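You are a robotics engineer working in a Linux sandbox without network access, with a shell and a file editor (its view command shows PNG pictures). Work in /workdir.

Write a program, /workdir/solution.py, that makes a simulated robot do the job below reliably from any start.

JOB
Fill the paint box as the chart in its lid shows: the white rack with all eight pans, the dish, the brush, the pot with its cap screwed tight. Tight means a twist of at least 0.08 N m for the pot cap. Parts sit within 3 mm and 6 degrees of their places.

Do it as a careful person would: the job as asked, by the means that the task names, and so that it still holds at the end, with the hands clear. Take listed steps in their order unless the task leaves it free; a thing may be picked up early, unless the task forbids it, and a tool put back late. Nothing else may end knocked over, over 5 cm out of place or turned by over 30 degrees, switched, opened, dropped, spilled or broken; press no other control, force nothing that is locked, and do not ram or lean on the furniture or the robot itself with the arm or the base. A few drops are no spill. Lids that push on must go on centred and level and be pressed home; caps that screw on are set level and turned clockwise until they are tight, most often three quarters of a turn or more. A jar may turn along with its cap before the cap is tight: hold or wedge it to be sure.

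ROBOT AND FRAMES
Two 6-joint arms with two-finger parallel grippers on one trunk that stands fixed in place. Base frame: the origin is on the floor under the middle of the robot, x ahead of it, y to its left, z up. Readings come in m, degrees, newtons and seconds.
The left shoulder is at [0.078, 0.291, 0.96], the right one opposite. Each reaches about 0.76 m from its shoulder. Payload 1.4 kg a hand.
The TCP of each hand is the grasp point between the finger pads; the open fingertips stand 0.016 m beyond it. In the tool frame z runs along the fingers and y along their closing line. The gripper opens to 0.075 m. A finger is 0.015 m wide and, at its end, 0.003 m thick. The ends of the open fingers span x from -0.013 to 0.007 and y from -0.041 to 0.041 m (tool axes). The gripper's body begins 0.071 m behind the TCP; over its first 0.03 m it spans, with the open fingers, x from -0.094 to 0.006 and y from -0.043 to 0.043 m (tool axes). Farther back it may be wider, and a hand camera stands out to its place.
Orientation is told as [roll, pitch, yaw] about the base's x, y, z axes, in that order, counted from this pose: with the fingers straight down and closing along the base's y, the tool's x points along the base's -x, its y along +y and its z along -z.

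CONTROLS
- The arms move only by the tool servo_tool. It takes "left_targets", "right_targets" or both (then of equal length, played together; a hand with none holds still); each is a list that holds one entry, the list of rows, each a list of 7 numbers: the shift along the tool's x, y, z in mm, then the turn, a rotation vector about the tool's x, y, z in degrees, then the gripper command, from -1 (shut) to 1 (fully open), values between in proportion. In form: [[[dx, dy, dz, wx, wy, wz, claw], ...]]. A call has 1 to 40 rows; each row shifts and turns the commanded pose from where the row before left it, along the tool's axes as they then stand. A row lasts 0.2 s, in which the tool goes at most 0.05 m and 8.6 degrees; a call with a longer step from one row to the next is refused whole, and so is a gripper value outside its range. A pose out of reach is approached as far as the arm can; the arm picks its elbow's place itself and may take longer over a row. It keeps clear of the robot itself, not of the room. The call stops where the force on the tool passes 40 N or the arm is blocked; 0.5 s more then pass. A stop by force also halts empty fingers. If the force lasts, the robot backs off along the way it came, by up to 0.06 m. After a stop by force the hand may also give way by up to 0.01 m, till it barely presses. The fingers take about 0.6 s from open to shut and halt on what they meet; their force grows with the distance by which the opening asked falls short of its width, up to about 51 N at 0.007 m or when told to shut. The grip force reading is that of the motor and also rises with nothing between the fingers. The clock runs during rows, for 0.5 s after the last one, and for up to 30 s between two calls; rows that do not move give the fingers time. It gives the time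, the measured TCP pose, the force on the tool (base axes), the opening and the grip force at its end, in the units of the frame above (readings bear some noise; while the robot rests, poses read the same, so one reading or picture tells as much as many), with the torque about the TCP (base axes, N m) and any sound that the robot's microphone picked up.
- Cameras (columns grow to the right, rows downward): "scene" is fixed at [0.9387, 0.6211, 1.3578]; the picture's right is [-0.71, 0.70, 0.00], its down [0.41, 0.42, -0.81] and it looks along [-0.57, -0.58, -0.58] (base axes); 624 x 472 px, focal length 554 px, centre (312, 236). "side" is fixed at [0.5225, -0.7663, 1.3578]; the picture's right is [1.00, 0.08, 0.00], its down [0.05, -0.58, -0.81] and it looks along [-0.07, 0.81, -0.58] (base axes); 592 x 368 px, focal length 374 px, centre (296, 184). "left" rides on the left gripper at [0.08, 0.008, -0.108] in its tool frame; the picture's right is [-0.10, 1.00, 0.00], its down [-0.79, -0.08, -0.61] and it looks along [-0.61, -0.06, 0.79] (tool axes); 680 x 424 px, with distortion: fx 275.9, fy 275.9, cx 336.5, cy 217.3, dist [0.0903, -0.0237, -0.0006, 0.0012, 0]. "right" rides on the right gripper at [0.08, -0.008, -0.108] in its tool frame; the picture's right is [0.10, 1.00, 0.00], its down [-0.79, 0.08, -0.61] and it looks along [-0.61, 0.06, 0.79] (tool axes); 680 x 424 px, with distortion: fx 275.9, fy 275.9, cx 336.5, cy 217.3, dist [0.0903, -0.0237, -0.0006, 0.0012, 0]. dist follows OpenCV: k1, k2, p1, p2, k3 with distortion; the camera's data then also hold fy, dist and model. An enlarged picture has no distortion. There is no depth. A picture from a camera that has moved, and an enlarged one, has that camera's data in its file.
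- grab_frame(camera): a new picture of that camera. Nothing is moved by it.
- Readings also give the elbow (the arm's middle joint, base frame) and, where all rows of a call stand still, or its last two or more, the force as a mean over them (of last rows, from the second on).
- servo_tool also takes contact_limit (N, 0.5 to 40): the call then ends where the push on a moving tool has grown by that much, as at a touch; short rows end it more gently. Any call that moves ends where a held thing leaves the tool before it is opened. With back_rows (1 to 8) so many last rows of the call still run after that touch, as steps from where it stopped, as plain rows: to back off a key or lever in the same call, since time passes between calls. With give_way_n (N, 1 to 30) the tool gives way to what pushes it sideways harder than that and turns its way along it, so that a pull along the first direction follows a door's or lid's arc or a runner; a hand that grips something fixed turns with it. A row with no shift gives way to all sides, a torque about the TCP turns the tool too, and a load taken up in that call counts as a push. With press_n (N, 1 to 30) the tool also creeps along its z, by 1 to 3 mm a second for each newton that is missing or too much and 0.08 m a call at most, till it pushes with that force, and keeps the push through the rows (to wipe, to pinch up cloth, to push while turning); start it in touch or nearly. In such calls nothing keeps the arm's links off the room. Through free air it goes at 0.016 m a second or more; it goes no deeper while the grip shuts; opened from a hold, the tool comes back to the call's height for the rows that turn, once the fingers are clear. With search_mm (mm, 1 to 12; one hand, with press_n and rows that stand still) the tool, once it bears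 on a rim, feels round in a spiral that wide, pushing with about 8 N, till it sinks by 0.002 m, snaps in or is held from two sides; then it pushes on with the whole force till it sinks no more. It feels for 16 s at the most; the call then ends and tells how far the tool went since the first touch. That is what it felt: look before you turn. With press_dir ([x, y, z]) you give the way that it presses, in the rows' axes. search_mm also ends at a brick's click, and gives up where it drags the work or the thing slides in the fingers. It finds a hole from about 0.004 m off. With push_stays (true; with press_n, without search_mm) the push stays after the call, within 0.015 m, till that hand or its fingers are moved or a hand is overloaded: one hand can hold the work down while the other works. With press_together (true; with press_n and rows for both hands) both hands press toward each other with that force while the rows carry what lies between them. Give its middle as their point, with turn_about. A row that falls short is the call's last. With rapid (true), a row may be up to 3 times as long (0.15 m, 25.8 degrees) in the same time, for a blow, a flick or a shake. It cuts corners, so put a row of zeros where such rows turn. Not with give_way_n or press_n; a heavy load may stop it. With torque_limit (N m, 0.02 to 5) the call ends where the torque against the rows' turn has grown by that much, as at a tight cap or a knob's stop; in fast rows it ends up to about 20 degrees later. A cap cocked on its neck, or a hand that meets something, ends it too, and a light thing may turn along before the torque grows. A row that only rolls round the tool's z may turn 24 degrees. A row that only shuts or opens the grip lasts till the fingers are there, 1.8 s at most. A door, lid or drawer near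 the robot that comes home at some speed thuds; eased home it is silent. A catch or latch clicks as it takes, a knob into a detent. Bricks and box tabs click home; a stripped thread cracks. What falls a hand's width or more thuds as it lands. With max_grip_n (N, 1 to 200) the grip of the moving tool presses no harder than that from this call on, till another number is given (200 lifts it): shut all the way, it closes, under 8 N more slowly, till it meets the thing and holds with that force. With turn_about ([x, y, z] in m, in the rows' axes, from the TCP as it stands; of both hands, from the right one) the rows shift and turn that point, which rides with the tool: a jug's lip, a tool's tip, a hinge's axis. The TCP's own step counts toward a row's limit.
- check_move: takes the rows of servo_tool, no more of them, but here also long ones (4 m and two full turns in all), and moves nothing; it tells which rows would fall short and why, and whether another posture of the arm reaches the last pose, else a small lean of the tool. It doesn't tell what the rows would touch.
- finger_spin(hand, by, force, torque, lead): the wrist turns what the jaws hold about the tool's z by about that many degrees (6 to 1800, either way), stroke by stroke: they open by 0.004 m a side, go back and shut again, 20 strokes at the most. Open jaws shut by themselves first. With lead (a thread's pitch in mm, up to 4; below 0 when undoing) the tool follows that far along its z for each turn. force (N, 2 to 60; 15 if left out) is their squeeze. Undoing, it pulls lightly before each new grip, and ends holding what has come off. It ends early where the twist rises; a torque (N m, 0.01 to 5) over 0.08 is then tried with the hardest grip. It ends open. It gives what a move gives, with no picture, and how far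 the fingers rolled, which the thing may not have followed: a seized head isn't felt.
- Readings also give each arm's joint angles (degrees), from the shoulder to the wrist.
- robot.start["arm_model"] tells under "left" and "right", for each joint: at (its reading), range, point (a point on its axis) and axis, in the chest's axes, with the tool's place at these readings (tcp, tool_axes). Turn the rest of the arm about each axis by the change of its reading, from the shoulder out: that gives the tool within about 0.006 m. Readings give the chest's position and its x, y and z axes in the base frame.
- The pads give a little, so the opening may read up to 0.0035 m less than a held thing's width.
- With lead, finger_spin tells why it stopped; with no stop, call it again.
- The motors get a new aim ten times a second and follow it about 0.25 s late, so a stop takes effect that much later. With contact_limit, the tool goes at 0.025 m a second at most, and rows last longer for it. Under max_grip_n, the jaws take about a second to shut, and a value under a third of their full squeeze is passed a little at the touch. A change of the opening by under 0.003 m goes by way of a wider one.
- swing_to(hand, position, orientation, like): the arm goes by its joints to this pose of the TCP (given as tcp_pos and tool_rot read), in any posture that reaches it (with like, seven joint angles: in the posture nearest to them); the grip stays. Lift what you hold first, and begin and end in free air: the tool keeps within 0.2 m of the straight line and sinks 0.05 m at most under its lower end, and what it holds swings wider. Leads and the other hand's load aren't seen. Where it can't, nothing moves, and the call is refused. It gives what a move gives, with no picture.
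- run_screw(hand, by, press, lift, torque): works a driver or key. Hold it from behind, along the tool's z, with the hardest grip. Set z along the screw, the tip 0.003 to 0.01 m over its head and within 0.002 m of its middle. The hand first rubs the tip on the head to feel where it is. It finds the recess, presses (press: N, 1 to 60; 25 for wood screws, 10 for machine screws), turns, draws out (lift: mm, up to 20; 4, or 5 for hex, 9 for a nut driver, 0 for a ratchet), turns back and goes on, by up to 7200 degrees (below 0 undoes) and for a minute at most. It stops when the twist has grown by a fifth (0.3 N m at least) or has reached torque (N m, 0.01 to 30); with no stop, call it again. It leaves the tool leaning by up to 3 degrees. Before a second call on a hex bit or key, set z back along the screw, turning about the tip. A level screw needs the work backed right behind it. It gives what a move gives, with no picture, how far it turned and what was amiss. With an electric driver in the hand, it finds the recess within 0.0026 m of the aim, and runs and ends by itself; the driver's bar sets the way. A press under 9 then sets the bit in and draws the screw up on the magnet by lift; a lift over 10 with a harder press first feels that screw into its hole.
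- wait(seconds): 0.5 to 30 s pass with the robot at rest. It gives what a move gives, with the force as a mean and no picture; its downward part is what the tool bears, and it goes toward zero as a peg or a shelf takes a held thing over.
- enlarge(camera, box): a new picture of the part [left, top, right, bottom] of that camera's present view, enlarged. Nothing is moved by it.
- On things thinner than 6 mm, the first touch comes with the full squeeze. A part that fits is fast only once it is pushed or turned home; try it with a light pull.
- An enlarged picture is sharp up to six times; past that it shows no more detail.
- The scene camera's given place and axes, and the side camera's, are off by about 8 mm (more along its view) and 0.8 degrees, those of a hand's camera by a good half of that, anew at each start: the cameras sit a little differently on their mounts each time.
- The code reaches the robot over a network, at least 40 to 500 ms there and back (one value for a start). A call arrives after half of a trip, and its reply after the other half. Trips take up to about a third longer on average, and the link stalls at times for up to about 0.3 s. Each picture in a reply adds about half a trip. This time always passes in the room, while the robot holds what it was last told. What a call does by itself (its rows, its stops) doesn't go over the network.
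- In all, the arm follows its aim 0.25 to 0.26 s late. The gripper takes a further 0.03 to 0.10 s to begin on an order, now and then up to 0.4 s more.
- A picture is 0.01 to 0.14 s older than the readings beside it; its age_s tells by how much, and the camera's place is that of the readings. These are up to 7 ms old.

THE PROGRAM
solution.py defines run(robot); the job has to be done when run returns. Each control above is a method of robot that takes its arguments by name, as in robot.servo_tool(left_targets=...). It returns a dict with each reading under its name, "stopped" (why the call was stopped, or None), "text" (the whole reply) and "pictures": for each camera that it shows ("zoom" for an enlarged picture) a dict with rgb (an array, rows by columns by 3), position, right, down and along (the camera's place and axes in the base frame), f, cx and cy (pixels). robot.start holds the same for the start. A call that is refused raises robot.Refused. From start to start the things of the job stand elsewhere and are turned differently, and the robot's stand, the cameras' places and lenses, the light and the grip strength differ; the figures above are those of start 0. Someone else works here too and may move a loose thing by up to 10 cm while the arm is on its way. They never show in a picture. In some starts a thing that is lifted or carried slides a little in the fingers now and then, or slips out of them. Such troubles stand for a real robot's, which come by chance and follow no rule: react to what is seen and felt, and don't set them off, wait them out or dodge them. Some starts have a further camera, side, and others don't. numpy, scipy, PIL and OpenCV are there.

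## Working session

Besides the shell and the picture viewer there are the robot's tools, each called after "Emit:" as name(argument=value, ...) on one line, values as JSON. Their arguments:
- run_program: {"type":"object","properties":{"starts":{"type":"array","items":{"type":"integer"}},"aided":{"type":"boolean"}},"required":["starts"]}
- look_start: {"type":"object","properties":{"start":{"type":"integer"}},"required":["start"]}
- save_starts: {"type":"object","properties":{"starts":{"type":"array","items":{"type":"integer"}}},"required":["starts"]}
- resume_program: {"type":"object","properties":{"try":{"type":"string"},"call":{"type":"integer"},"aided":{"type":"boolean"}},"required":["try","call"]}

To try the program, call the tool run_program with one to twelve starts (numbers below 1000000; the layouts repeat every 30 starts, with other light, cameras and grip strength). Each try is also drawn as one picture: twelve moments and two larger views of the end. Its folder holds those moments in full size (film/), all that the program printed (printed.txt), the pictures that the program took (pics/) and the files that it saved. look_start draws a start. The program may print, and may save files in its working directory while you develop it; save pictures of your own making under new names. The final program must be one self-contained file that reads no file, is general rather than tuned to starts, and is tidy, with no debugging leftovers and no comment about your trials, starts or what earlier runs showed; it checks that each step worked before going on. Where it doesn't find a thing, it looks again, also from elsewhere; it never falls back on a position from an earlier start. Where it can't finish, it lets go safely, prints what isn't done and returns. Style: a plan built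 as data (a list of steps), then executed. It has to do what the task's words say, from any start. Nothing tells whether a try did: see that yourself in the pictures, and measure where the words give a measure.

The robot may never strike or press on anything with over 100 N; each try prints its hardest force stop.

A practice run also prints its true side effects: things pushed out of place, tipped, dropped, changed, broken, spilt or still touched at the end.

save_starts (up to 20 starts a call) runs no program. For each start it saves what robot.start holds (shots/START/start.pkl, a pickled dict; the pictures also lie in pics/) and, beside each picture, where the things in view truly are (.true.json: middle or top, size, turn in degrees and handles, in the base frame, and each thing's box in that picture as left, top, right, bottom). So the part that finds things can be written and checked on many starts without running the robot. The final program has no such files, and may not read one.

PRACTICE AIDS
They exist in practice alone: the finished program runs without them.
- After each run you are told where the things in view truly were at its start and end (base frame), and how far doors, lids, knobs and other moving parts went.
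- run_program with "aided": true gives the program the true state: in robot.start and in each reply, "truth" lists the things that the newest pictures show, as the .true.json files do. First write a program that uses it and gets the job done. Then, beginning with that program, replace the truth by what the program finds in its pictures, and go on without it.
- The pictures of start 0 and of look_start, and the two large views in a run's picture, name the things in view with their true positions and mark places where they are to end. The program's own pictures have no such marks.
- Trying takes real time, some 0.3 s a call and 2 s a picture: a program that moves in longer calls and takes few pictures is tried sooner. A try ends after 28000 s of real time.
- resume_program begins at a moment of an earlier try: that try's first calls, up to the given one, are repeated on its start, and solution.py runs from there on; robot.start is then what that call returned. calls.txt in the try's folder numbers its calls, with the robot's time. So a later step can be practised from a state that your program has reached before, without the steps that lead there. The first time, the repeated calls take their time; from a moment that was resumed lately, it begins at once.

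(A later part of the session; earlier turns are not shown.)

```bash
cd /workdir && cat src/h_planner.py
```

```text
# ---------------------------------------------------------------- choosing grasps and ways

# A way to stand at a part: what it costs, the turn of the part that is used, the way in and out, the points
# of the arm, and how far the hand can turn clockwise from there.
Stance = namedtuple("Stance", "cost turn away body sweep", defaults=(0,))
# A way to move a part with one grasp, to its seat or else to a spot, the room that it needs, and for a spot in
# the air the move of the other hand, which takes it from there.
Move = namedtuple("Move", "cost part arm grasp grip hold pick place spot needs taking", defaults=(None,))
HOVER = 0.035
# A part that lies this far from the shoulder, and whose grasps cost this much, is first raked nearer by this much.
FAR, AWKWARD, RAKING = 0.62, 10, 0.06
HUBS = [(0.34, 0.25, 0.95, 0, 10), (0.42, 0.12, 0.9, -25, 25)]


def stance(world, arm, T, width, obstacles):
    """How the arm stands with the tool at a pose, with a free way out from there; None if it cannot."""
    q = arm.posture(T)
    if room(q) < 0.8:
        return None
    body = arm.body(q, width)
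    clear = clearance(body, obstacles)
    if clear < 0.35:
        return None
    lean, outward = np.arccos(np.clip(-T[2, 2], -1, 1)), T[:3, 3] - shoulder(arm.hand)
    cost = ((lean / (30 * DEG)) ** 2 + 0.6 / clear ** 2 + 12 / room(q) + 0.3 * (q[5] / (90 * DEG)) ** 2
            + 2 * np.hypot(*outward[:2]) + 1.5 * world.table.grazed_by(body))
    for extra, away in enumerate((UP, -T[:3, 2])):
        above = [arm.posture(shift(*away * HOVER * share) @ T) for share in (0.3, 1)]
        if min(map(room, above)) > min(room(q) - 0.3, 1.5) and all(
                clearance(arm.body(a, width), obstacles) > min(0.8 * clear, 0.8) for a in above):
            return Stance(cost + extra, None, away, body)
    return None


def with_sweeps(ring):
    """From the stances all round a cap, those from which the hand can go on clockwise."""
    for k, first in enumerate(ring):
        run = list(itertools.takewhile(lambda each: each and each.cost < first.cost + 1.5, [ring[k - n] for n in range(9)])) if first else []
        if len(run) > 2:
            yield first._replace(cost=np.mean([first.cost, np.mean([each.cost for each in run])]) + 10 / len(run),
                                 sweep=(len(run) - 1) * 2 * np.pi / len(ring))


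def stances(world, part, T, turns, gap, keys=None, screwed=False):
    """The best stance at a part in a pose for each arm and grasp, with a share of the grip's gap open."""
    riders, found = world.riders(part), {}
    obstacles = world.obstacles(part, *riders) + part.items(T)[1:] + [(rider.shape, T @ inverse(part.pose) @ rider.pose) for rider in riders]
    if keys is None:
        keys = [(arm, index) for arm in world.arms.values() for index, (grip, _) in enumerate(part.grasps) if grip.headings]
    for arm, index in keys:
        grip, hold = part.grasps[index][0], inverse(part.local) if part.held else part.grasps[index][1]
        width = (grip.width + 1 + 2 * gap * grip.gap) * MM
        options = [(stance(world, arm, T @ turn @ hold, width, obstacles), turn) for turn in turns]
        options = [option and option._replace(cost=option.cost + grip.cost / 2, turn=turn) for option, turn in options]
        options = list(with_sweeps(options) if screwed else filter(None, options))
        if options:
            found[arm, index] = min(options, key=lambda option: option.cost)
    return found


def best_move(part, picks, places, spot=None):
    """The cheapest move with a grasp that suits both ends, or None."""
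    costs = {key: picks[key].cost + (1.5 if spot is None else 1) * places[key].cost for key in picks if key in places}
    if not costs:
        return None
    key = min(costs, key=costs.get)
    needs = np.vstack([picks[key].body, places[key].body] + ([] if spot is None else [part.outline(spot)]))
    return Move(costs[key], part, *key, *part.grasps[key[1]], picks[key], places[key], spot, needs)


def cheapest(options, count):
    return dict(sorted(options.items(), key=lambda item: item[1].cost)[:count])


def free_spots(world, part, near, keep_clear=None):
    """Poses on the bare table where a part may be put down, at handy distance and near a point first."""
    places = [np.array(place) for place in itertools.product(np.arange(0.3, 0.62, 0.015), np.arange(-0.42, 0.43, 0.03))]
    obstacles, chance = world.obstacles(part, *world.riders(part)), np.random.default_rng(0)

    def free(T):
        outline = part.outline(T)
        return (world.table.is_bare(outline, True) and clearance(outline, obstacles) > 1
                and (keep_clear is None or clearance(keep_clear, part.items(T), False) > 2))

    for place in sorted(places, key=lambda p: np.hypot(2 * (p[0] - 0.42), p[1] - near[1])):
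        yield from itertools.islice(filter(free, (on_table(*place, yaw * DEG) for yaw in chance.permutation(range(-90, 90, 15)))), 2)


def box_slides(world, box):
    """Poses that the box can be dragged to, the nearest first. Its lid hides what is behind it, so it only comes forward."""
    obstacles, back = world.obstacles(box, *world.riders(box)), np.array([[0.105, -0.125, 0], [0.105, 0.125, 0]])
    least = min(1, 0.8 * clearance(box.outline(box.pose), obstacles))
    twists = [np.array([x, y, 0, 0, 0, yaw]) * UNITS for x, y, yaw in itertools.product(range(-60, 0, 15), range(-75, 76, 15), range(-20, 21, 10))]
    for twist in sorted(twists, key=slide_length):
        outlines = [box.outline(nudge(box.pose, twist * share)) for share in (1, 0.67, 0.33)]
        if (apply(inverse(box.pose) @ nudge(box.pose, twist), back)[:, 0].max() < 0.095 and world.table.is_bare(outlines[0], False)
                and all(clearance(outline, obstacles) > least for outline in outlines)):
            yield nudge(box.pose, twist)


def slide_length(twist):
    return np.linalg.norm(twist * [1, 1, 0, 0, 0, 0.14])


def move_to_spot(world, part, picks, spots, sequel, patience=15):
    """The move to one of the first few spots that is cheapest together with its sequel, or None.

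    The sequel, if there is one, gives the move that is to follow at a spot, or None where that cannot be made.
    """
    picks, moves = cheapest(picks, 5), []
    for T in itertools.islice(spots, 250):
        move = best_move(part, picks, stances(world, part, T, part.handling.turns, 0.6, picks), T)
        if move and sequel is None:
            moves.append(move)
        elif move and (after := sequel(T)):
            moves.append(move._replace(cost=move.cost + after.cost, needs=np.vstack([move.needs, after.needs])))
        if len(moves) > patience:
            break
    return min(moves, key=lambda move: move.cost, default=None)


def picks_of(world, part, grudges):
    return grudges.added("pick", part, stances(world, part, part.pose, part.handling.turns, 1))


def rakes_of(world, part, grudges):
    """For a far part: the stances that draw it nearer, each with the room for its whole way, and where it gets to."""
    arm = world.arms["left" if part.pose[1, 3] > 0 else "right"]
    inward = (shoulder(arm.hand) - part.pose[:3, 3]) * [1, 1, 0]
    spot, found = shift(*RAKING * inward / np.linalg.norm(inward)) @ part.pose, {}
    if np.linalg.norm(inward) > FAR and clearance(part.outline(spot), world.obstacles(part)) > 0.3:
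        keys = [(arm, index) for index, (grip, _) in enumerate(part.grasps) if grip is RAKE]
        for key, first in stances(world, part, part.pose, part.handling.turns, 0, keys).items():
            if first.away is UP and (last := stances(world, part, spot, [first.turn], 0, [key]).get(key)):
                found[key] = first._replace(body=np.vstack([first.body, last.body, part.outline(spot)]))
    return grudges.added("pick", part, found), spot


def places_of(world, part, step, grudges, keys=None):
    goal = world.parts[step.home].pose @ step.seat
    return grudges.added("place", part, stances(world, part, goal, part.handling.turns, step.screwed * 0.7, keys, step.screwed))


def move_towards_seat(world, part, step, grudges):
    """The best first move: straight to the seat, or to a spot where the part can be taken better; or None."""
    picks, places = picks_of(world, part, grudges), places_of(world, part, step, grudges)
    if places and all(pick.cost > AWKWARD for pick in picks.values()):
        drawn, spot = rakes_of(world, part, grudges)
        if drawn and (not picks or world.table.is_bare(part.outline(spot), False)):
            return best_move(part, drawn, drawn, spot)
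    if not picks or not places:
        return None
    moves, places = [best_move(part, picks, places)], cheapest(places, 5)
    least = min(option.cost for option in picks.values()) + 1.5 * min(option.cost for option in places.values())
    if moves[0] is None or moves[0].cost > least + 5:
        near = (part.pose[:3, 3] + 2 * (world.parts[step.home].pose @ step.seat)[:3, 3]) / 3
        moves.append(move_to_spot(world, part, picks, free_spots(world, part, near),
                                  lambda T: best_move(part, stances(world, part, T, part.handling.turns, 1, places), places)))
    return min(filter(None, moves), key=lambda move: move.cost, default=None)


def pinches(world, part, T, grudges, suits=lambda hold: True):
    """The stances that pinch a part in a pose from whatever side."""
    keys = [(arm, index) for arm in world.arms.values() for index, (grip, hold) in enumerate(part.grasps)
            if grip is not RAKE and not grip.headings and suits(hold)]
    return grudges.added("pick", part, stances(world, part, T, part.handling.turns, 1, keys))


def move_upright(world, part, grudges):
    """For a part on its side, or a pan on its head: a move that tips it onto a better face, or lays it handier for that; or None."""
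    now = levelled(part.pose[:3, :3])
    if now[2, 2] > 0.5 or now[2, 2] < -0.5 and part.name not in PAINTS:
        return None
    tipped = Rx(110 * DEG) if now[2, 2] < -0.5 else Ry(30 * DEG) if abs(now[2, 0]) > 0.5 else Rx(30 * DEG)
    places = [T @ spin for T in itertools.islice(free_spots(world, part, part.pose[:3, 3]), 120) for spin in spins(2)]

    def picks(T, axes):
        return pinches(world, part, T, grudges, lambda hold: any(points_down(pose(axes) @ turn @ hold) for turn in part.handling.turns))

    def move_to(axes, sequel=None):
        return move_to_spot(world, part, picks(part.pose, axes), [T @ part.lying(axes) for T in places], sequel, 5)

    def tipping(T):
        options = picks(T, tipped)
        return best_move(part, options, options)

    return move_to(tipped) or move_to(now, tipping)


def handovers(world, part, arm, hold):
    """The ways to hold a part up in front of the box for the other hand: the cost, its pose, and that hand's grasp and turn."""
    other, turns = world.other(arm), part.handling.turns
    takes = [(index, turn, turn @ take) for index, (grip, take) in enumerate(part.grasps) if grip.headings and grip.cost == 0
             and take[2, 2] < -0.8 for turn in turns[::len(turns) // 12 + 1]]
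    for heading, lean, roll in itertools.product((-50, -70, -90), (50, 70, 90), range(-90, 91, 45)):
        T = station_pose(arm, world.parts["box"].pose[0, 3] - 0.08, 0, 0.96, heading, lean) @ pose(Rz(roll * DEG))
        for index, turn, take in takes if (own := room(arm.posture(T))) > 8 else []:
            if (left := room(other.posture(T @ inverse(hold) @ take))) > 15:
                yield 20 / own + 20 / left - 4 * take[2, 2] ** 2, T @ inverse(hold), index, turn


def move_over(world, part, grudges):
    """For a part that has fallen over: a move that hands it to the other hand, which takes it by its top; or None."""
    picks, obstacles = pinches(world, part, part.pose, grudges) if part.pose[2, 2] < 0.5 else {}, world.obstacles(part)
    for (arm, pinch), pick in cheapest(picks, 6).items():
        other, (grip, hold) = world.other(arm), part.grasps[pinch]
        for cost, spot, index, turn in sorted(handovers(world, part, arm, hold), key=lambda way: way[0]):
            wide, take = part.grasps[index][0]._replace(gap=11), part.grasps[index][1]
            body = other.body(other.posture(spot @ turn @ take), (wide.width + 2 * wide.gap) * MM)
            if (clearance(body, obstacles + whole_hand(spot @ hold, (grip.width + grip.gap) * MM)) > 2.5
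                    and clearance(arm.body(arm.posture(spot @ hold), FULL_WIDTH), obstacles) > 2):
                meeting = Stance(cost, turn, -(spot @ turn @ take)[:3, 2], body)
                taking = Move(cost, part, other, index, wide, take, meeting, None, None, body)
                return Move(pick.cost + cost, part, arm, pinch, grip, hold, pick, None, spot, pick.body, taking)
    return None


def points_down(T):
    """Whether a tool's lean leaves its camera and its body above the fingertips."""
    return T[2, 2] < -0.7 and -0.7 < T[2, 0] < 0.55


def loose_parts(world, part, step):
    """The other parts that may be moved out of a step's way."""
    return [other for other in world.parts.values() if other.found and other.parent is None
            and other.handling and other.name not in ("box", "rack", part.name, step.home)]


def move_blocker(world, part, step, grudges):
    """A move that takes another loose part out of the way, or None."""
    loose = loose_parts(world, part, step)
    with world.ignoring(loose):
        wanted = move_towards_seat(world, part, step, grudges)
    for other in sorted(loose, key=lambda other: clearance(wanted.needs, other.items(), False)) if wanted else []:
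        if clearance(wanted.needs, other.items(), False) < 1.2:
            spots = free_spots(world, other, other.pose[:3, 3], wanted.needs)
            if move := move_to_spot(world, other, picks_of(world, other, grudges), spots, None, 5):
                return move
    return None


def move_box_off(world, part, grudges, others=()):
    """A drag of the box that frees a part which lies too close to it or under its lid, or None."""
    box = world.parts["box"]
    with world.ignoring([box, *others]):
        wanted = cheapest(picks_of(world, part, grudges) or rakes_of(world, part, grudges)[0], 12)

    def sequel(T):
        picks = {key: pick._replace(cost=pick.cost + 1 / clear + 15 * slide_length(offset(T, box.pose)))
                 for key, pick in wanted.items() if (clear := clearance(pick.body, box.items(T), False)) > 0.8}
        return best_move(part, picks, picks)

    return move_to_spot(world, box, picks_of(world, box, grudges), filter(sequel, box_slides(world, box)), sequel, 40)


def move_home_nearer(world, part, step, grudges):
    """A move of what the part goes into, to where the hand can get at the seat; or None."""
    home = world.parts[step.home]
    home, resting = home.home or home, (home.home or home).local
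    spots = box_slides(world, home) if home.name == "box" else free_spots(world, home, home.pose[:3, 3])

    def sequel(T):
        home.local = T
        places = places_of(world, part, step, grudges)
        home.local = resting
        return best_move(part, places, places)

    return move_to_spot(world, home, picks_of(world, home, grudges), spots, sequel, 5)


def choose_move(world, part, step, grudges):
    """The next move for a step; if the part cannot be moved yet, one that makes room for it."""
    move = (move_towards_seat(world, part, step, grudges) or move_upright(world, part, grudges) or move_over(world, part, grudges)
            or move_blocker(world, part, step, grudges))
    if not move and not picks_of(world, part, grudges):
        move = move_box_off(world, part, grudges) or move_box_off(world, part, grudges, loose_parts(world, part, step))
    elif not move:
        move = move_home_nearer(world, part, step, grudges)
    if not move:
        raise Trouble(f"no way to bring the {part.name} to its place")
    return move


class Grudges:
    """The grasps that have failed, so that others are tried next."""

    def __init__(self):
        self.failures = []

    @contextlib.contextmanager
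    def blaming(self, kind, move):
        try:
            yield
        except Trouble:
            self.failures.append((kind, move))
            raise

    def added(self, kind, part, options):
        def grudge(arm, index):
            return sum(2 * np.exp(-np.linalg.norm(offset(part.grasps[index][1], move.hold)[3:]) / (15 * DEG))
                       for what, move in self.failures if (what, move.part, move.arm) == (kind, part, arm))

        return {key: option._replace(cost=option.cost + grudge(*key)) for key, option in options.items()}


def station_pose(arm, x, y, z, heading, lean):
    """A pose of the left hand, or its mirror image for the right one."""
    side = SIDE[arm.hand]
    return pose(tool_axes(side * heading * DEG, lean * DEG), (x, side * y, z))


def route(world, arm, goal):
    """Postures that lead to a goal clear of everything, as low and as short as may be."""
    start, width, load = arm.q, max(arm.width, arm.opening), world.held_by(arm)
    other = world.other(arm)
    obstacles = world.obstacles(*([load, *world.riders(load)] if load else [])) + whole_hand(other.tool.pose, other.width)
    ends = [arm.pose_at(q)[:3, 3] for q in (start, goal)]

    def points_at(q):
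        if load is None:
            return arm.body(q, width)
        margins = 2 * MM + 0.04 * np.linalg.norm(load.skin, axis=1)
        return np.vstack([arm.body(q, width), np.c_[apply(arm.pose_at(q) @ load.local, load.skin), margins]])

    tight = [(clearance(points, obstacles) - 0.25, world.table.grazed_by(points)) for points in map(points_at, (start, goal))]

    def allowed(q, care):
        points, gone = points_at(q), [np.linalg.norm(arm.pose_at(q)[:3, 3] - end) for end in ends]
        if care > 0.5 and world.table.grazed_by(points) and not any(grazed and d < 0.08 for (_, grazed), d in zip(tight, gone)):
            return False
        points[:, 3] += care * min(0.02, 0.25 * min(gone))
        return clearance(points, obstacles) > min(0.5 + care / 2, *(clear + d / 0.06 for (clear, _), d in zip(tight, gone)))

    def free(a, b, care):
        shares = np.linspace(0, 1, int(np.abs(b - a).max() / (1.5 * DEG)) + 3)[1:]
        return all(allowed(a + (b - a) * t, care) for t in np.random.default_rng(0).permutation(shares))

    def detours(q):
        T = arm.pose_at(q)
        inward = (shoulder(arm.hand) - T[:3, 3]) * [1, 1, 0]
        inward /= np.linalg.norm(inward)
        for up, back in itertools.product((0.015, 0.035, 0.07, 0.13), (0, 0.05, 0.13)):
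            vias = (arm.posture(nudge(T, np.r_[up * UP + back * inward, lean * np.cross(UP, inward)])) for lean in (0, 12 * DEG))
            yield from itertools.islice((via for via in vias if room(via) > 1.5), 1)

    nodes = [start, goal, *detours(start), *detours(goal), *(arm.posture(station_pose(arm, *hub)) for hub in HUBS)]
    places = np.array([arm.pose_at(q)[:3, 3] for q in nodes])
    lengths = np.linalg.norm((places[:, None] - places) * [1, 1, 2.5], axis=2) + 0.03
    for care in (1, 0.6, 0.2):
        queue, done = [(0, 0, [0])], {k for k in range(2, len(nodes)) if not allowed(nodes[k], care)}
        while queue:
            _, length, path = heapq.heappop(queue)
            last = path[-1]
            if last not in done and (last == 0 or free(nodes[path[-2]], nodes[last], care)):
                if last == 1:
                    return [nodes[k] for k in path[1:]]
                done.add(last)
                for k in set(range(len(nodes))) - done:
                    heapq.heappush(queue, (length + lengths[last, k] + lengths[k, 1], length + lengths[last, k], path + [k]))
    raise Trouble(f"no free way for the {arm.hand} arm")
```

```bash
cd /workdir && sed -n 1,330p src/i_job.py
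```

```text
# ---------------------------------------------------------------- the job

# A step: a part, what it goes into, its pose there, how high the rim stands over that, the push that seats
# it, and whether it is screwed on.
Step = namedtuple("Step", "part home seat rim push screwed", defaults=(False,))
# Where the left hand looks from: x, y, z, heading and lean. The right hand's places mirror these.
LOOKOUTS = [(0.36, 0.18, 1.0, 0, 0), (0.36, 0.18, 1.0, 0, 28), (0.40, 0.36, 1.0, -15, 20), (0.30, 0.33, 0.98, 0, 0),
            (0.56, 0.42, 1.0, -35, 35), (0.52, 0.26, 1.02, 0, 25)]
PARKED = (0.24, 0.42, 0.97, 25, 5)
PITCH, THREAD_DEPTH = 3 * MM, 7.2 * MM
# The cap is turned with this squeeze at first, so far at a time, and holds firm when the twist rises by this much.
TURNING_SQUEEZE, NOTCH, TIGHT = 15, 10 * DEG, 0.14
# Open fingers go round the cap this much higher, to keep off the pot's corners.
LIFT = 5 * MM
ATTEMPTS = 6


def make_plan(chart):
    """The pans go in from the rack's knob outwards, which leaves the fingers most room."""
    def pocket(name, height):
        return shift(*np.array([*POCKETS[name][:2], height]) * MM)

    wells = sorted(zip(chart, WELLS), key=lambda well: abs(well[1]))
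    return [*(Step(paint, "rack", shift(0, y * MM, WELL_FLOOR), 5.6 * MM, 4) for paint, y in wells),
            Step("rack", "box", pocket("rack", 8.2), 5 * MM, 6),
            Step("dish", "box", pocket("dish", 7.8), 4 * MM, 5),
            Step("brush", "box", pocket("brush", 15.5), 10 * MM, 8),
            Step("pot", "box", pocket("pot", 7.8), 8 * MM, 5),
            Step("cap", "pot", shift(z=27 * MM), 0, 3, screwed=True)]


def stays(T, expected):
    change = offset(T, expected)
    return np.linalg.norm(change[:3]) < 0.012 and abs(change[5]) < 12 * DEG


class Job:
    def __init__(self, robot):
        self.world, self.grudges, self.failures = World(robot), Grudges(), Counter()
        self.parts, self.arms = self.world.parts, self.world.arms
        self.plan, self.searches, self.box_dragged = [], Counter(), np.zeros(6)

    # ---- going and looking

    def travel(self, arm, T):
        goal = arm.posture(T)
        if room(goal) < 0:
            raise Trouble(f"the {arm.hand} arm cannot reach there")
        arm.follow(route(self.world, arm, goal))

    def station(self, arm, station):
        T = station_pose(arm, *station)
        if arm.posture(T) is None or np.abs(arm.posture(T) - arm.q).max() > 5 * DEG:
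            self.travel(arm, T)

    def make_way_for(self, arm):
        self.station(self.world.other(arm), PARKED)

    def rise(self, arm, away=None):
        """Backs off from the work the given or the freest way, nearer to the shoulder if the arm is too short for it."""
        T, obstacles = arm.tool.pose, self.world.obstacles(self.world.held_by(arm))
        inward = (shoulder(arm.hand) - T[:3, 3]) * [1, 1, 0]
        goals = [shift(*way * HOVER + share * inward) @ T for way in ([UP, -T[:3, 2]] if away is None else [away])
                 for share in (0, 0.01, 0.02, 0.04, 0.08)]
        goals = [goal for goal in goals if room(arm.posture(goal)) > 0.3] or goals[-1:]
        if away is None and len(goals) > 1:
            goals.sort(key=lambda goal: -min(0.5, clearance(arm.body(arm.posture(goal), arm.width), obstacles)))
        arm.glide(goals[0], 1.5 * DEG)

    def review(self, view, parts=None, wary=True):
        """Follows up the loose parts in a wide view, and looks for those that are lost."""
        parts = parts or self.parts.values()
        for part in parts:
            if part.found and part.parent is None:
                self.world.track(view, part)
        for part in parts:
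            if not part.found and (self.parts["box"].found or part.name == "box"):
                self.world.detect(view, part, wary=wary)
        for step in self.plan:
            if self.parts[step.part] in parts and not self.parts[step.part].found and self.parts[step.home].known:
                self.look_on_seat(view, step)
        if self.parts["box"].found:
            self.world.note_chart(view)
            self.world.table.note(view, self.world.items() + self.world.hands())

    def survey(self, enough, least=0):
        """Looks from one lookout after another until enough is known; on a second round, weaker finds count too."""
        for count, (wary, lookout, arm) in enumerate(itertools.product((True, False), LOOKOUTS, self.arms.values())):
            if count >= least and enough():
                return
            with contextlib.suppress(Trouble):
                self.station(arm, lookout)
                self.review(self.world.view(arm.hand), wary=wary)
        for name in self.world.cameras:
            if name not in SIDE and not enough():
                self.review(self.world.view(name), wary=False)

    def look_on_seat(self, view, step):
        """Looks for a lost part on its seat, where it may have stayed or fallen; a find has to hold when enlarged."""
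        part, home, seat = self.parts[step.part], self.parts[step.home], shift(z=-0.5 * THREAD_DEPTH * step.screwed) @ step.seat

        def fits(view):
            return self.world.trial(view, part, home.pose @ seat, spread(1.5, 2, 2, 2))[0] > part.look.sure

        if fits(view) and fits(near := self.world.view(view.name, apply(home.pose @ seat, 2 * part.skin))):
            part.reset(seat, UNSEATED, home)
            part.found, part.seat = self.world.observe(near, part).quality > GOOD_FIT, None if step.screwed else seat
            if not step.screwed:
                self.check_seats(near, [part])

    def look_about(self, part):
        """Looks closely, from one side after another, at the place where a part was last."""
        point, guesses = part.pose[:3, 3], []
        for side in (0, 40 * DEG, -40 * DEG):
            options = []
            for arm, lean in itertools.product(self.arms.values(), (0, 12, 24, 36)):
                x, y, _ = point - shoulder(arm.hand)
                T = pose(tool_axes(np.arctan2(y, x) + side, lean * DEG), point) @ shift(z=-0.09 - 0.6 * part.shape.radius)
                if option := stance(self.world, arm, T, FULL_WIDTH, self.world.obstacles()):
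                    options.append((option.cost, arm, T))
            if options and not part.found:
                _, arm, T = min(options, key=lambda option: option[0])
                with contextlib.suppress(Trouble):
                    self.make_way_for(arm)
                    arm.opening = FULL_WIDTH
                    self.travel(arm, T)
                    view = self.world.view(arm.hand)
                    self.review(view)
                    if guesses and not part.found:
                        self.world.bear_out(view, part, guesses)
                    if not part.found:
                        guesses += self.world.rummage(view, part)

    def find(self, *parts):
        """Searches for those of some parts that are lost, or lie in something that is."""
        for part in parts:
            if part.home is not None and part.found:
                self.find(part.home)
            while not part.found and self.searches[part] < 2:
                self.searches[part] += 1
                if part.ever_found:
                    self.look_about(part)
                self.survey(lambda: part.found)
            if not part.found:
                raise Trouble(f"the {part.name} is not to be seen")
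            self.searches[part] = 0

    def get_bearings(self):
        for arm in self.arms.values():
            self.station(arm, LOOKOUTS[0])
            self.world.calibrate(arm)
        self.survey(lambda: self.world.chart() and all(part.found for part in self.parts.values() if part.handling), 6)

    def sight(self, move, home, seat):
        """Measures the held part and what it goes into in one picture."""
        part = move.part
        view = self.world.view(move.arm.hand, np.vstack([part.corners(0.01), apply(home.pose @ seat @ inverse(part.pose), part.corners(0.022))]))
        fits = [self.world.observe(view, home, MOVED), self.world.observe(view, part, SLID)]
        if min(fit.quality for fit in fits) < GOOD_FIT:
            raise Trouble(f"the {part.name} or the {home.name} is not where it should be")

    def holding(self, move, T):
        """The tool's pose that brings the held part to a pose, however it sits in the fingers, if the hand has room there."""
        part, arm = move.part, move.arm
        q = arm.posture(T @ inverse(part.local))
        if q is not None:
            body = arm.body(q, arm.width)
            if clearance(body[body[:, 3] > 3 * MM], self.world.obstacles(part, *self.world.riders(part))) < -0.5:
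                raise Trouble(f"the {part.name} sits askew in the fingers")
        return T @ inverse(part.local)

    # ---- taking and letting go

    def approach(self, move):
        """Brings the open hand over a part, and tells whether the part still lies there."""
        part, arm, expected = move.part, move.arm, move.part.pose
        self.make_way_for(arm)
        arm.opening = (move.grip.width + 2 * move.grip.gap) * MM
        self.travel(arm, shift(*move.pick.away * HOVER) @ part.pose @ move.pick.turn @ move.hold)
        self.review(self.world.view(arm.hand))
        return part.known and stays(part.pose, expected)

    def close_in(self, move, lift=0.0):
        """Brings the open fingers round a part. If clutter hides it from there, the last sight of it has to do."""
        for height in (0.4 * HOVER, lift):
            move.arm.glide(shift(*move.pick.away * height) @ move.part.pose @ move.pick.turn @ move.hold)
        self.seen_between_fingers(move)

    def seen_between_fingers(self, move):
        part = move.part
        view = self.world.view(move.arm.hand, part.corners(0.012 if part.home is None else 0.03))
        if part.home is not None:
            self.world.observe(view, part.home)
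        return self.world.observe(view, part, MOVED if part.home is None else UNSEATED).quality > GOOD_FIT

    def clasp(self, move, turn, squeeze):
        move.arm.settle(move.part.pose @ turn @ move.hold, PAD, (1, 1, 0.8, 2, 2, 2.5))
        move.arm.grip(0, max_grip_n=squeeze)
        self.check_hold(move)

    @staticmethod
    def holds(move):
        return -4.5 < move.arm.width / MM - move.grip.width < 2.5

    def check_hold(self, move):
        if not self.holds(move):
            raise Trouble(f"the {move.part.name} is not held")

    def take(self, move):
        self.close_in(move)
        self.clasp(move, move.pick.turn, move.part.handling.squeeze)

    def lift(self, move):
        part, arm = move.part, move.arm
        part.local, part.seat = part.local @ move.pick.turn, None
        part.attach(arm.tool)
        part.loosen(np.diag([0.5 * MM, 3 * MM, 0.4 * MM, 3 * DEG, 1 * DEG, 4 * DEG]) ** 2)
        part.expect(arm.tool, inverse(move.hold), (50, 0.5, 50, 1, 50, 1))
        if part.name != "box":
            arm.load = part.handling.weight
            self.rise(arm, move.pick.away)
            self.check_hold(move)

    def release(self, move, share):
        """Opens the fingers by a share of the grip's gap, and farther if they come to rest on something."""
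        arm = move.arm
        arm.load = 0.0
        arm.grip((move.grip.width + 2 * max(1.5, share * move.grip.gap)) * MM)
        if arm.width > arm.opening + 0.7 * MM:
            arm.grip(arm.width + 6 * MM)

    def set_down(self, move):
        """Brings the held part to its spot on the table; the box is dragged there."""
        part, arm = move.part, move.arm

        def goal(height):
            return self.holding(move, shift(z=height) @ move.spot @ move.place.turn)

        if part.name == "box":
            before = part.pose
            arm.drag(goal(0))
            self.box_dragged += offset(part.pose, before)
        else:
            self.travel(arm, shift(*move.place.away * 0.8 * HOVER) @ goal(0))
            self.check_hold(move)
            self.world.observe(self.world.view(arm.hand, part.corners(0.01)), part, SLID)
            arm.glide(goal(6 * MM))
            arm.glide(goal(-2 * MM), 0.5 * DEG)
            arm.press(2, part.local[:3, 3])
            if abs(part.pose[2, 3] - move.spot[2, 3]) > 6 * MM:
                raise Trouble(f"the {part.name} does not come to rest on the table")
        self.release(move, 0.6)
        part.rest()
        self.rise(arm, move.place.away)
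        self.review(self.world.view(arm.hand))

    def rake(self, move):
        """Presses the shut fingertips on a part's far edge and draws it to its spot."""
        part, arm, hold = move.part, move.arm, move.pick.turn @ move.hold
        self.close_in(move, 7 * MM)
        arm.settle(shift(z=6 * MM) @ part.pose @ hold, PAD, (1.5, 1.5, 2, 3, 3, 3))
        way = offset(move.spot, part.pose)[:3]
        for shares in ([0], [0.17, 0.33, 0.5], [0.67, 0.83, 1]):
            postures = [arm.posture(shift(*way * share) @ part.pose @ hold) for share in shares]
            arm.follow([q + arm.strain(-3 * UP, PAD) for q in postures], 0.7 * DEG)
        arm.glide(shift(*way + HOVER * UP) @ part.pose @ hold)
        part.reset(shift(*way) @ part.pose, MOVED)
        self.review(self.world.view(arm.hand))

    def hand_over(self, move, taking):
        """Holds a part up for the other hand, which takes it by its top and stands it on the table."""
        part, arm = move.part, taking.arm
        self.travel(move.arm, move.spot @ move.hold)
        self.check_hold(move)
        arm.opening = (taking.grip.width + 2 * taking.grip.gap) * MM
        self.travel(arm, shift(*taking.pick.away * HOVER) @ part.pose @ taking.pick.turn @ taking.hold)
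        self.seen_between_fingers(taking)
        try:
            self.take(taking)
        except Trouble:
            self.release(taking, 1)
            self.rise(arm, taking.pick.away)
            raise
        self.release(move, 1)
        with self.making(taking):
            self.lift(taking)
        self.recover(taking)

    # ---- seating

    def carry(self, step, move):
        """Brings the held part over its seat, wherever that is by now, and gives the move as it then stands."""
        part, arm, home = move.part, move.arm, self.parts[step.home]
        for _ in range(3):
            expected = home.pose
            self.travel(arm, shift(*move.place.away * HOVER) @ home.pose @ step.seat @ move.place.turn @ inverse(part.local))
            self.check_hold(move)
            self.review(self.world.view(arm.hand), [home.home or home])
            if home.known and stays(home.pose, expected):
                return move
            self.find(home)
            self.make_way_for(arm)
            places = places_of(self.world, part, step, self.grudges, [(arm, move.grasp)])
            if not places:
                break
            move = move._replace(place=places[arm, move.grasp])
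        raise Trouble(f"the {home.name} has moved away")

    def insert(self, step, move):
        """Lands the held part on its seat, again and again until it is seen to be in; at last, well below the rim will do."""
        part, arm, home, seat = move.part, move.arm, self.parts[step.home], step.seat @ move.place.turn
        x, y = part.shape.high[:2] / MM
        tolerance = np.array([0.7, 0.7, 2, *np.minimum(np.array([1.2 / y, 1 / x, 0.7 / max(x, y)]) / DEG, 2)])
        on_rim = shift(z=step.rim) @ seat, (99, 99, 0.6, 99, 99, 99)

        def goal(height, away=UP):
            return self.holding(move, shift(*away * height) @ home.pose @ seat)

        for attempt in range(8):
            off = part.against(home, seat)[0]
            if off[2] > step.rim + 3 * MM or np.abs(off[3:]).max() > 10 * DEG:
                if attempt:
                    self.rise(arm, move.place.away)
                    self.sight(move, home, seat)
                    arm.glide(goal(HOVER, move.place.away))
                self.sight(move, home, seat)
                arm.settle(goal(0.9 * HOVER, move.place.away), part.local[:3, 3], tolerance * [2, 2, 4, 2, 2, 2])
            arm.glide(goal(step.rim + 4 * MM))
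            self.sight(move, home, seat)
            arm.settle(goal(step.rim + 4 * MM), part.local[:3, 3], tolerance)
```

```bash
cd /workdir && sed -n 331,607p src/i_job.py
```

```text
            arm.glide(goal(-MM), 0.5 * DEG)
            arm.press(step.push + arm.load, part.local[:3, 3])
            part.loosen(spread(0.3, 0.3, 1.5, 1.5))
            home.loosen(spread(0.7, 0, 0, 0.4))
            arm.tool.loosen(spread(0.4, 0.4, 0.2, 0.2))
            self.sight(move, home, seat)
            if step.screwed and part.surprise(home, *on_rim) < 3:
                part.expect(home, *on_rim)
            if part.surprise(home, seat, (0.5, 0.5, 0.5 + 0.02 * attempt * step.rim / MM, *2 * tolerance[3:])) < 3:
                return part.reset(seat, spread(0.3, 0.3, 0.5, 0.6), home)
            if part.small and not step.screwed and part.surprise(home, *on_rim) < 2.5:
                part.expect(home, *on_rim)
        raise Trouble(f"the {part.name} does not go in")

    def leave(self, move, seat):
        """Lets go of a seated part, widely if there is room for that."""
        part, arm = move.part, move.arm
        body = arm.body(arm.q, (move.grip.width + 2 * move.grip.gap) * MM)
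        obstacles = self.world.obstacles(part, *self.world.riders(part))
        roomy = all(clearance(body + [*move.place.away * HOVER * share, 0], obstacles) > 0.7 for share in (0, 0.3, 1))
        self.release(move, 1 if roomy else 0)
        self.back_off(move, seat)

    def back_off(self, move, seat):
        move.part.reset(seat, spread(0.3, 0.3, 0.5, 0.6), move.part.home)
        move.part.seat = seat
        self.rise(move.arm, move.place.away)
        self.check_seats(self.world.view(move.arm.hand), [move.part])

    def seems_seated(self, view, part, seat):
        """Whether a view shows a part on a seat; a part that is hidden gets the benefit of the doubt."""
        self.world.observe(view, part.home, MOVED if part.home.parent is None else None)
        part.reset(seat, spread(0.5, 0.5, 0.7, 0.7), part.home)
        fit = self.world.observe(view, part, UNSEATED)
        part.found = fit.shown < 0.5 or fit.quality > (GOOD_FIT if fit.colours > 0.4 else 0.7)
        return part.found and part.surprise(part.home, seat, (0.8, 0.8, 0.8, 2, 2, 2)) < 3

    def check_seats(self, view, parts):
        """Takes back the seat of each part that a view shows to be off it, also when enlarged."""
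        for part in parts:
            if not (self.seems_seated(view, part, part.seat)
                    or self.seems_seated(self.world.view(view.name, part.corners(0.03)), part, part.seat)):
                part.seat = None

    # ---- screwing

    def arc(self, move, start, angles):
        """The postures in which the hand has followed the cap's thread clockwise from a pose."""
        middle = move.part.pose[:3, 3]
        postures = [move.arm.posture(shift(*middle - UP * PITCH * a / (2 * np.pi)) @ pose(Rz(-a)) @ shift(*-middle) @ start) for a in angles]
        if min(map(room, postures)) < -0.5:
            raise Trouble(f"the {move.arm.hand} arm cannot turn the {move.part.name}")
        return postures

    def stroke(self, move, usual):
        """Turns the hand clockwise round the cap as far as it can. Gives the twists felt, and whether the cap held firm."""
        arm, start, twists, firm = move.arm, move.arm.tool.pose, [], False
        postures = self.arc(move, start, np.arange(0, move.place.sweep + DEG, NOTCH / 2))
        lean_in = arm.strain(-2 * UP * self.holds(move), apply(inverse(start), move.part.pose[:3, 3]))
        aims = [q + arm.trail(q) * np.tanh((q - last) / (0.3 * DEG)) + lean_in for last, q in zip(postures, postures[1:])]
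        while 2 * len(twists) < len(aims) and not firm:
            twists.append(arm.send(aims[2 * len(twists):][:2])[f"{arm.hand}_torque"][2])
            firm = usual is not None and twists[-1] - usual[len(twists) - 1] > TIGHT
        arm.send([arm.q + TWITCH, arm.q])
        return twists, firm

    def wind(self, step, move, usual):
        """Makes one stroke, lets go, turns back and looks how far the cap has come."""
        part, (twists, firm) = move.part, self.stroke(move, usual)
        turned = min(len(twists) * NOTCH, move.place.sweep)
        depth = self.depth(step) + self.holds(move) * PITCH * (turned - firm * NOTCH) / (2 * np.pi)
        self.release(move, 0.8)
        part.reset(shift(z=-min(depth, THREAD_DEPTH)) @ step.seat @ move.place.turn, spread(0.3, 1, 0.7, 0.1), self.parts[step.home])
        back = np.linspace(turned, 0, int(turned / (15 * DEG)) + 2)
        move.arm.follow(self.arc(move, shift(*move.place.away * LIFT) @ part.pose @ move.hold, back))
        if not self.seen_between_fingers(move):
            raise Trouble(f"the {part.name} is not between the fingers")
        return twists, firm

    def screw(self, step, move):
        """Turns the cap stroke by stroke, until it is down and has held firm twice in a row.

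        A first stroke with open fingers shows what twist the joints take by themselves. If the cap is
        down and still turns freely, the pads are slipping on it and have to squeeze harder.
        """
        felt, firm_strokes, squeeze = [self.wind(step, move, None)[0]], 0, TURNING_SQUEEZE
        for _ in range(round(1200 * DEG / move.place.sweep) + 4):
            down = self.depth(step) > 0.8 * THREAD_DEPTH
            self.clasp(move, np.eye(4), squeeze)
            twists, firm = self.wind(step, move, np.median(felt[:5], axis=0))
            firm_strokes = firm_strokes + 1 if firm else 0
            if firm_strokes > 1 and self.depth(step) > 0.7 * THREAD_DEPTH:
                return self.back_off(move, shift(z=-THREAD_DEPTH) @ step.seat @ move.place.turn)
            if not firm and down:
                squeeze = min(squeeze + 3, 2 * TURNING_SQUEEZE)
            elif not firm:
                felt.append(twists)
        raise Trouble(f"the {move.part.name} does not get tight")

    def depth(self, step):
        """How far a cap has gone down its thread."""
        return step.seat[2, 3] - self.parts[step.part].local[2, 3]

    def on_thread(self, step):
        part, home = self.parts[step.part], self.parts[step.home]
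        return (step.screwed and part.home is home and np.linalg.norm(part.local[:2, 3]) < 2 * MM
                and self.depth(step) > -MM and part.local[2, 2] > np.cos(5 * DEG))

    def screw_on(self, step):
        """Takes a cap that is on its thread with the grasp that turns it best, and screws it tight."""
        part = self.parts[step.part]
        part.local = shift(z=-self.depth(step)) @ step.seat
        places = places_of(self.world, part, step, self.grudges)
        move = best_move(part, places, places)
        if move is None:
            raise Trouble(f"no grasp can turn the {part.name}")
        with self.making(move), self.grudges.blaming("place", move):
            if self.approach(move):
                self.close_in(move, LIFT)
                self.screw(step, move)

    # ---- the steps

    def put(self, step):
        """Carries out a step, with whatever moves have to come first."""
        part, home = self.parts[step.part], self.parts[step.home]
        for _ in range(9):
            self.find(part, home)
            if self.done(step):
                return
            if self.on_thread(step):
                self.screw_on(step)
            else:
                self.make(choose_move(self.world, part, step, self.grudges), step)
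        raise Trouble(f"the {part.name} does not get nearer to its place")

    def make(self, move, step=None):
        """Takes a part and brings it to a spot on the table, or to the seat of a step."""
        with self.making(move):
            with self.grudges.blaming("pick", move):
                if not self.approach(move) or move.spot is None and not self.parts[step.home].known:
                    return
                if move.grip is RAKE:
                    return self.rake(move)
                self.take(move)
                self.lift(move)
                if move.taking:
                    return self.hand_over(move, move.taking)
            if move.spot is not None:
                return self.set_down(move)
            move = self.carry(step, move)
            with self.grudges.blaming("place", move):
                self.insert(step, move)
                if not step.screwed:
                    return self.leave(move, step.seat @ move.place.turn)
                self.wind(step, move, None)
                self.rise(move.arm, move.place.away)

    @contextlib.contextmanager
    def making(self, move):
        try:
            yield
        except Exception:
            self.recover(move)
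            raise

    def put_aside(self, move):
        """Sets a held part down on a free spot of the table, on the face that is turned away from the hand."""
        part, arm = move.part, move.arm
        face = part.lying(max(FACES, key=lambda face: -face[2] @ move.hold[:3, 2]))
        self.make_way_for(arm)
        self.rise(arm)
        for T in (T @ face for T in itertools.islice(free_spots(self.world, part, part.pose[:3, 3]), 250)):
            places = stances(self.world, part, T, part.handling.turns, 0.6, [(arm, move.grasp)])
            if places:
                return self.set_down(move._replace(place=places[arm, move.grasp], spot=T))

    def lower(self, move):
        """Brings a held part straight down onto whatever is under it."""
        part, arm = move.part, move.arm
        obstacles = self.world.obstacles(part, *self.world.riders(part))
        points = np.vstack([np.pad(apply(part.pose, part.skin), ((0, 0), (0, 1)), constant_values=MM), arm.body(arm.q, arm.width)])
        drop = next(drop for drop in itertools.count(0, 2 * MM) if clearance(points - [0, 0, drop + 2 * MM, 0], obstacles) < 0.5)
        arm.glide(shift(z=-drop) @ arm.tool.pose)

    def recover(self, move):
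        """Leaves the hand empty and clear of the work after a move has failed. Its part has to be found anew."""
        part, arm = move.part, move.arm
        on_neck = any(np.linalg.norm(part.against(self.parts[step.home], step.seat)[0][:3]) < 4 * MM
                      for step in self.plan if step.screwed and step.part == part.name)
        for put_down in (self.put_aside, self.lower):
            with contextlib.suppress(Trouble):
                if part.held and self.holds(move) and part.name != "box" and not on_neck:
                    put_down(move)
        with contextlib.suppress(Trouble):
            if arm.opening == 0:
                self.release(move, 1)
        if part.held:
            part.rest()
        part.found, part.seat = False, None
        with contextlib.suppress(Trouble):
            if arm.tool.pose[2, 3] < TABLE + 0.07:
                self.rise(arm)
            self.review(self.world.view(arm.hand))

    def done(self, step):
        part = self.parts[step.part]
        return part.seat is not None and part.found

    def next_step(self):
        """The first step that is still open; among the pans, one that has failed lets the others go first."""
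        waiting = [step for step in self.plan if not self.done(step) and self.failures[step.part] < ATTEMPTS]
        alike = [step for step in waiting if step.home == waiting[0].home == "rack"] or waiting[:1]
        return min(alike, key=lambda step: self.failures[step.part] // 2, default=None)

    def work_through(self):
        """Goes through the plan; a step that has failed twice gets a fresh look at the whole table."""
        while step := self.next_step():
            if self.failures[step.part] == 2:
                self.survey(lambda: True, 6)
            attempt(self.put, step)
            self.failures[step.part] += not self.done(step)

    def put_box_back(self):
        """Drags the box back if it has been dragged far."""
        box = self.parts["box"]
        for _ in range(3):
            if slide_length(self.box_dragged) > 0.03:
                self.find(box)
                spots = [nudge(box.pose, -share * self.box_dragged * [1, 1, 0, 0, 0, 1]) for share in (0.85, 0.7)]
                if move := move_to_spot(self.world, box, picks_of(self.world, box, self.grudges), spots, None):
                    attempt(self.make, move)

    def inspect(self):
        """Looks at everything that has been seated once more, from both sides."""
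        for arm in self.arms.values():
            with contextlib.suppress(Trouble):
                self.make_way_for(arm)
                arm.opening = FULL_WIDTH
                middle = self.parts["box"].pose[:3, 3]
                self.station(arm, (middle[0] - 0.06, SIDE[arm.hand] * middle[1] + 0.06, 0.93, -10, 25))
                view = self.world.view(arm.hand)
                self.review(view, [self.parts["box"]])
                self.check_seats(view, [self.parts[step.part] for step in self.plan if self.done(step) and self.parts[step.part].known])

    def withdraw(self):
        for arm in self.arms.values():
            attempt(self.station, arm, PARKED)

    def carry_out(self):
        self.get_bearings()
        if not self.world.chart():
            raise Trouble("the chart in the lid is not to be seen")
        self.plan = make_plan(self.world.chart())
        for _ in range(3):
            self.work_through()
            attempt(self.put_box_back)
            self.inspect()
            if all(map(self.done, self.plan)):
                return
            self.failures.clear()
            self.searches.clear()


def attempt(action, *arguments):
    try:
        action(*arguments)
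    except Exception as trouble:
        print(f"Trouble: {trouble}.")


def run(robot):
    job = Job(robot)
    attempt(job.carry_out)
    job.withdraw()
    missing = [step.part for step in job.plan or make_plan(PAINTS) if not job.done(step)]
    print("Not done: " + ", ".join(missing) if missing else "The box is filled and the cap is tight.")
```

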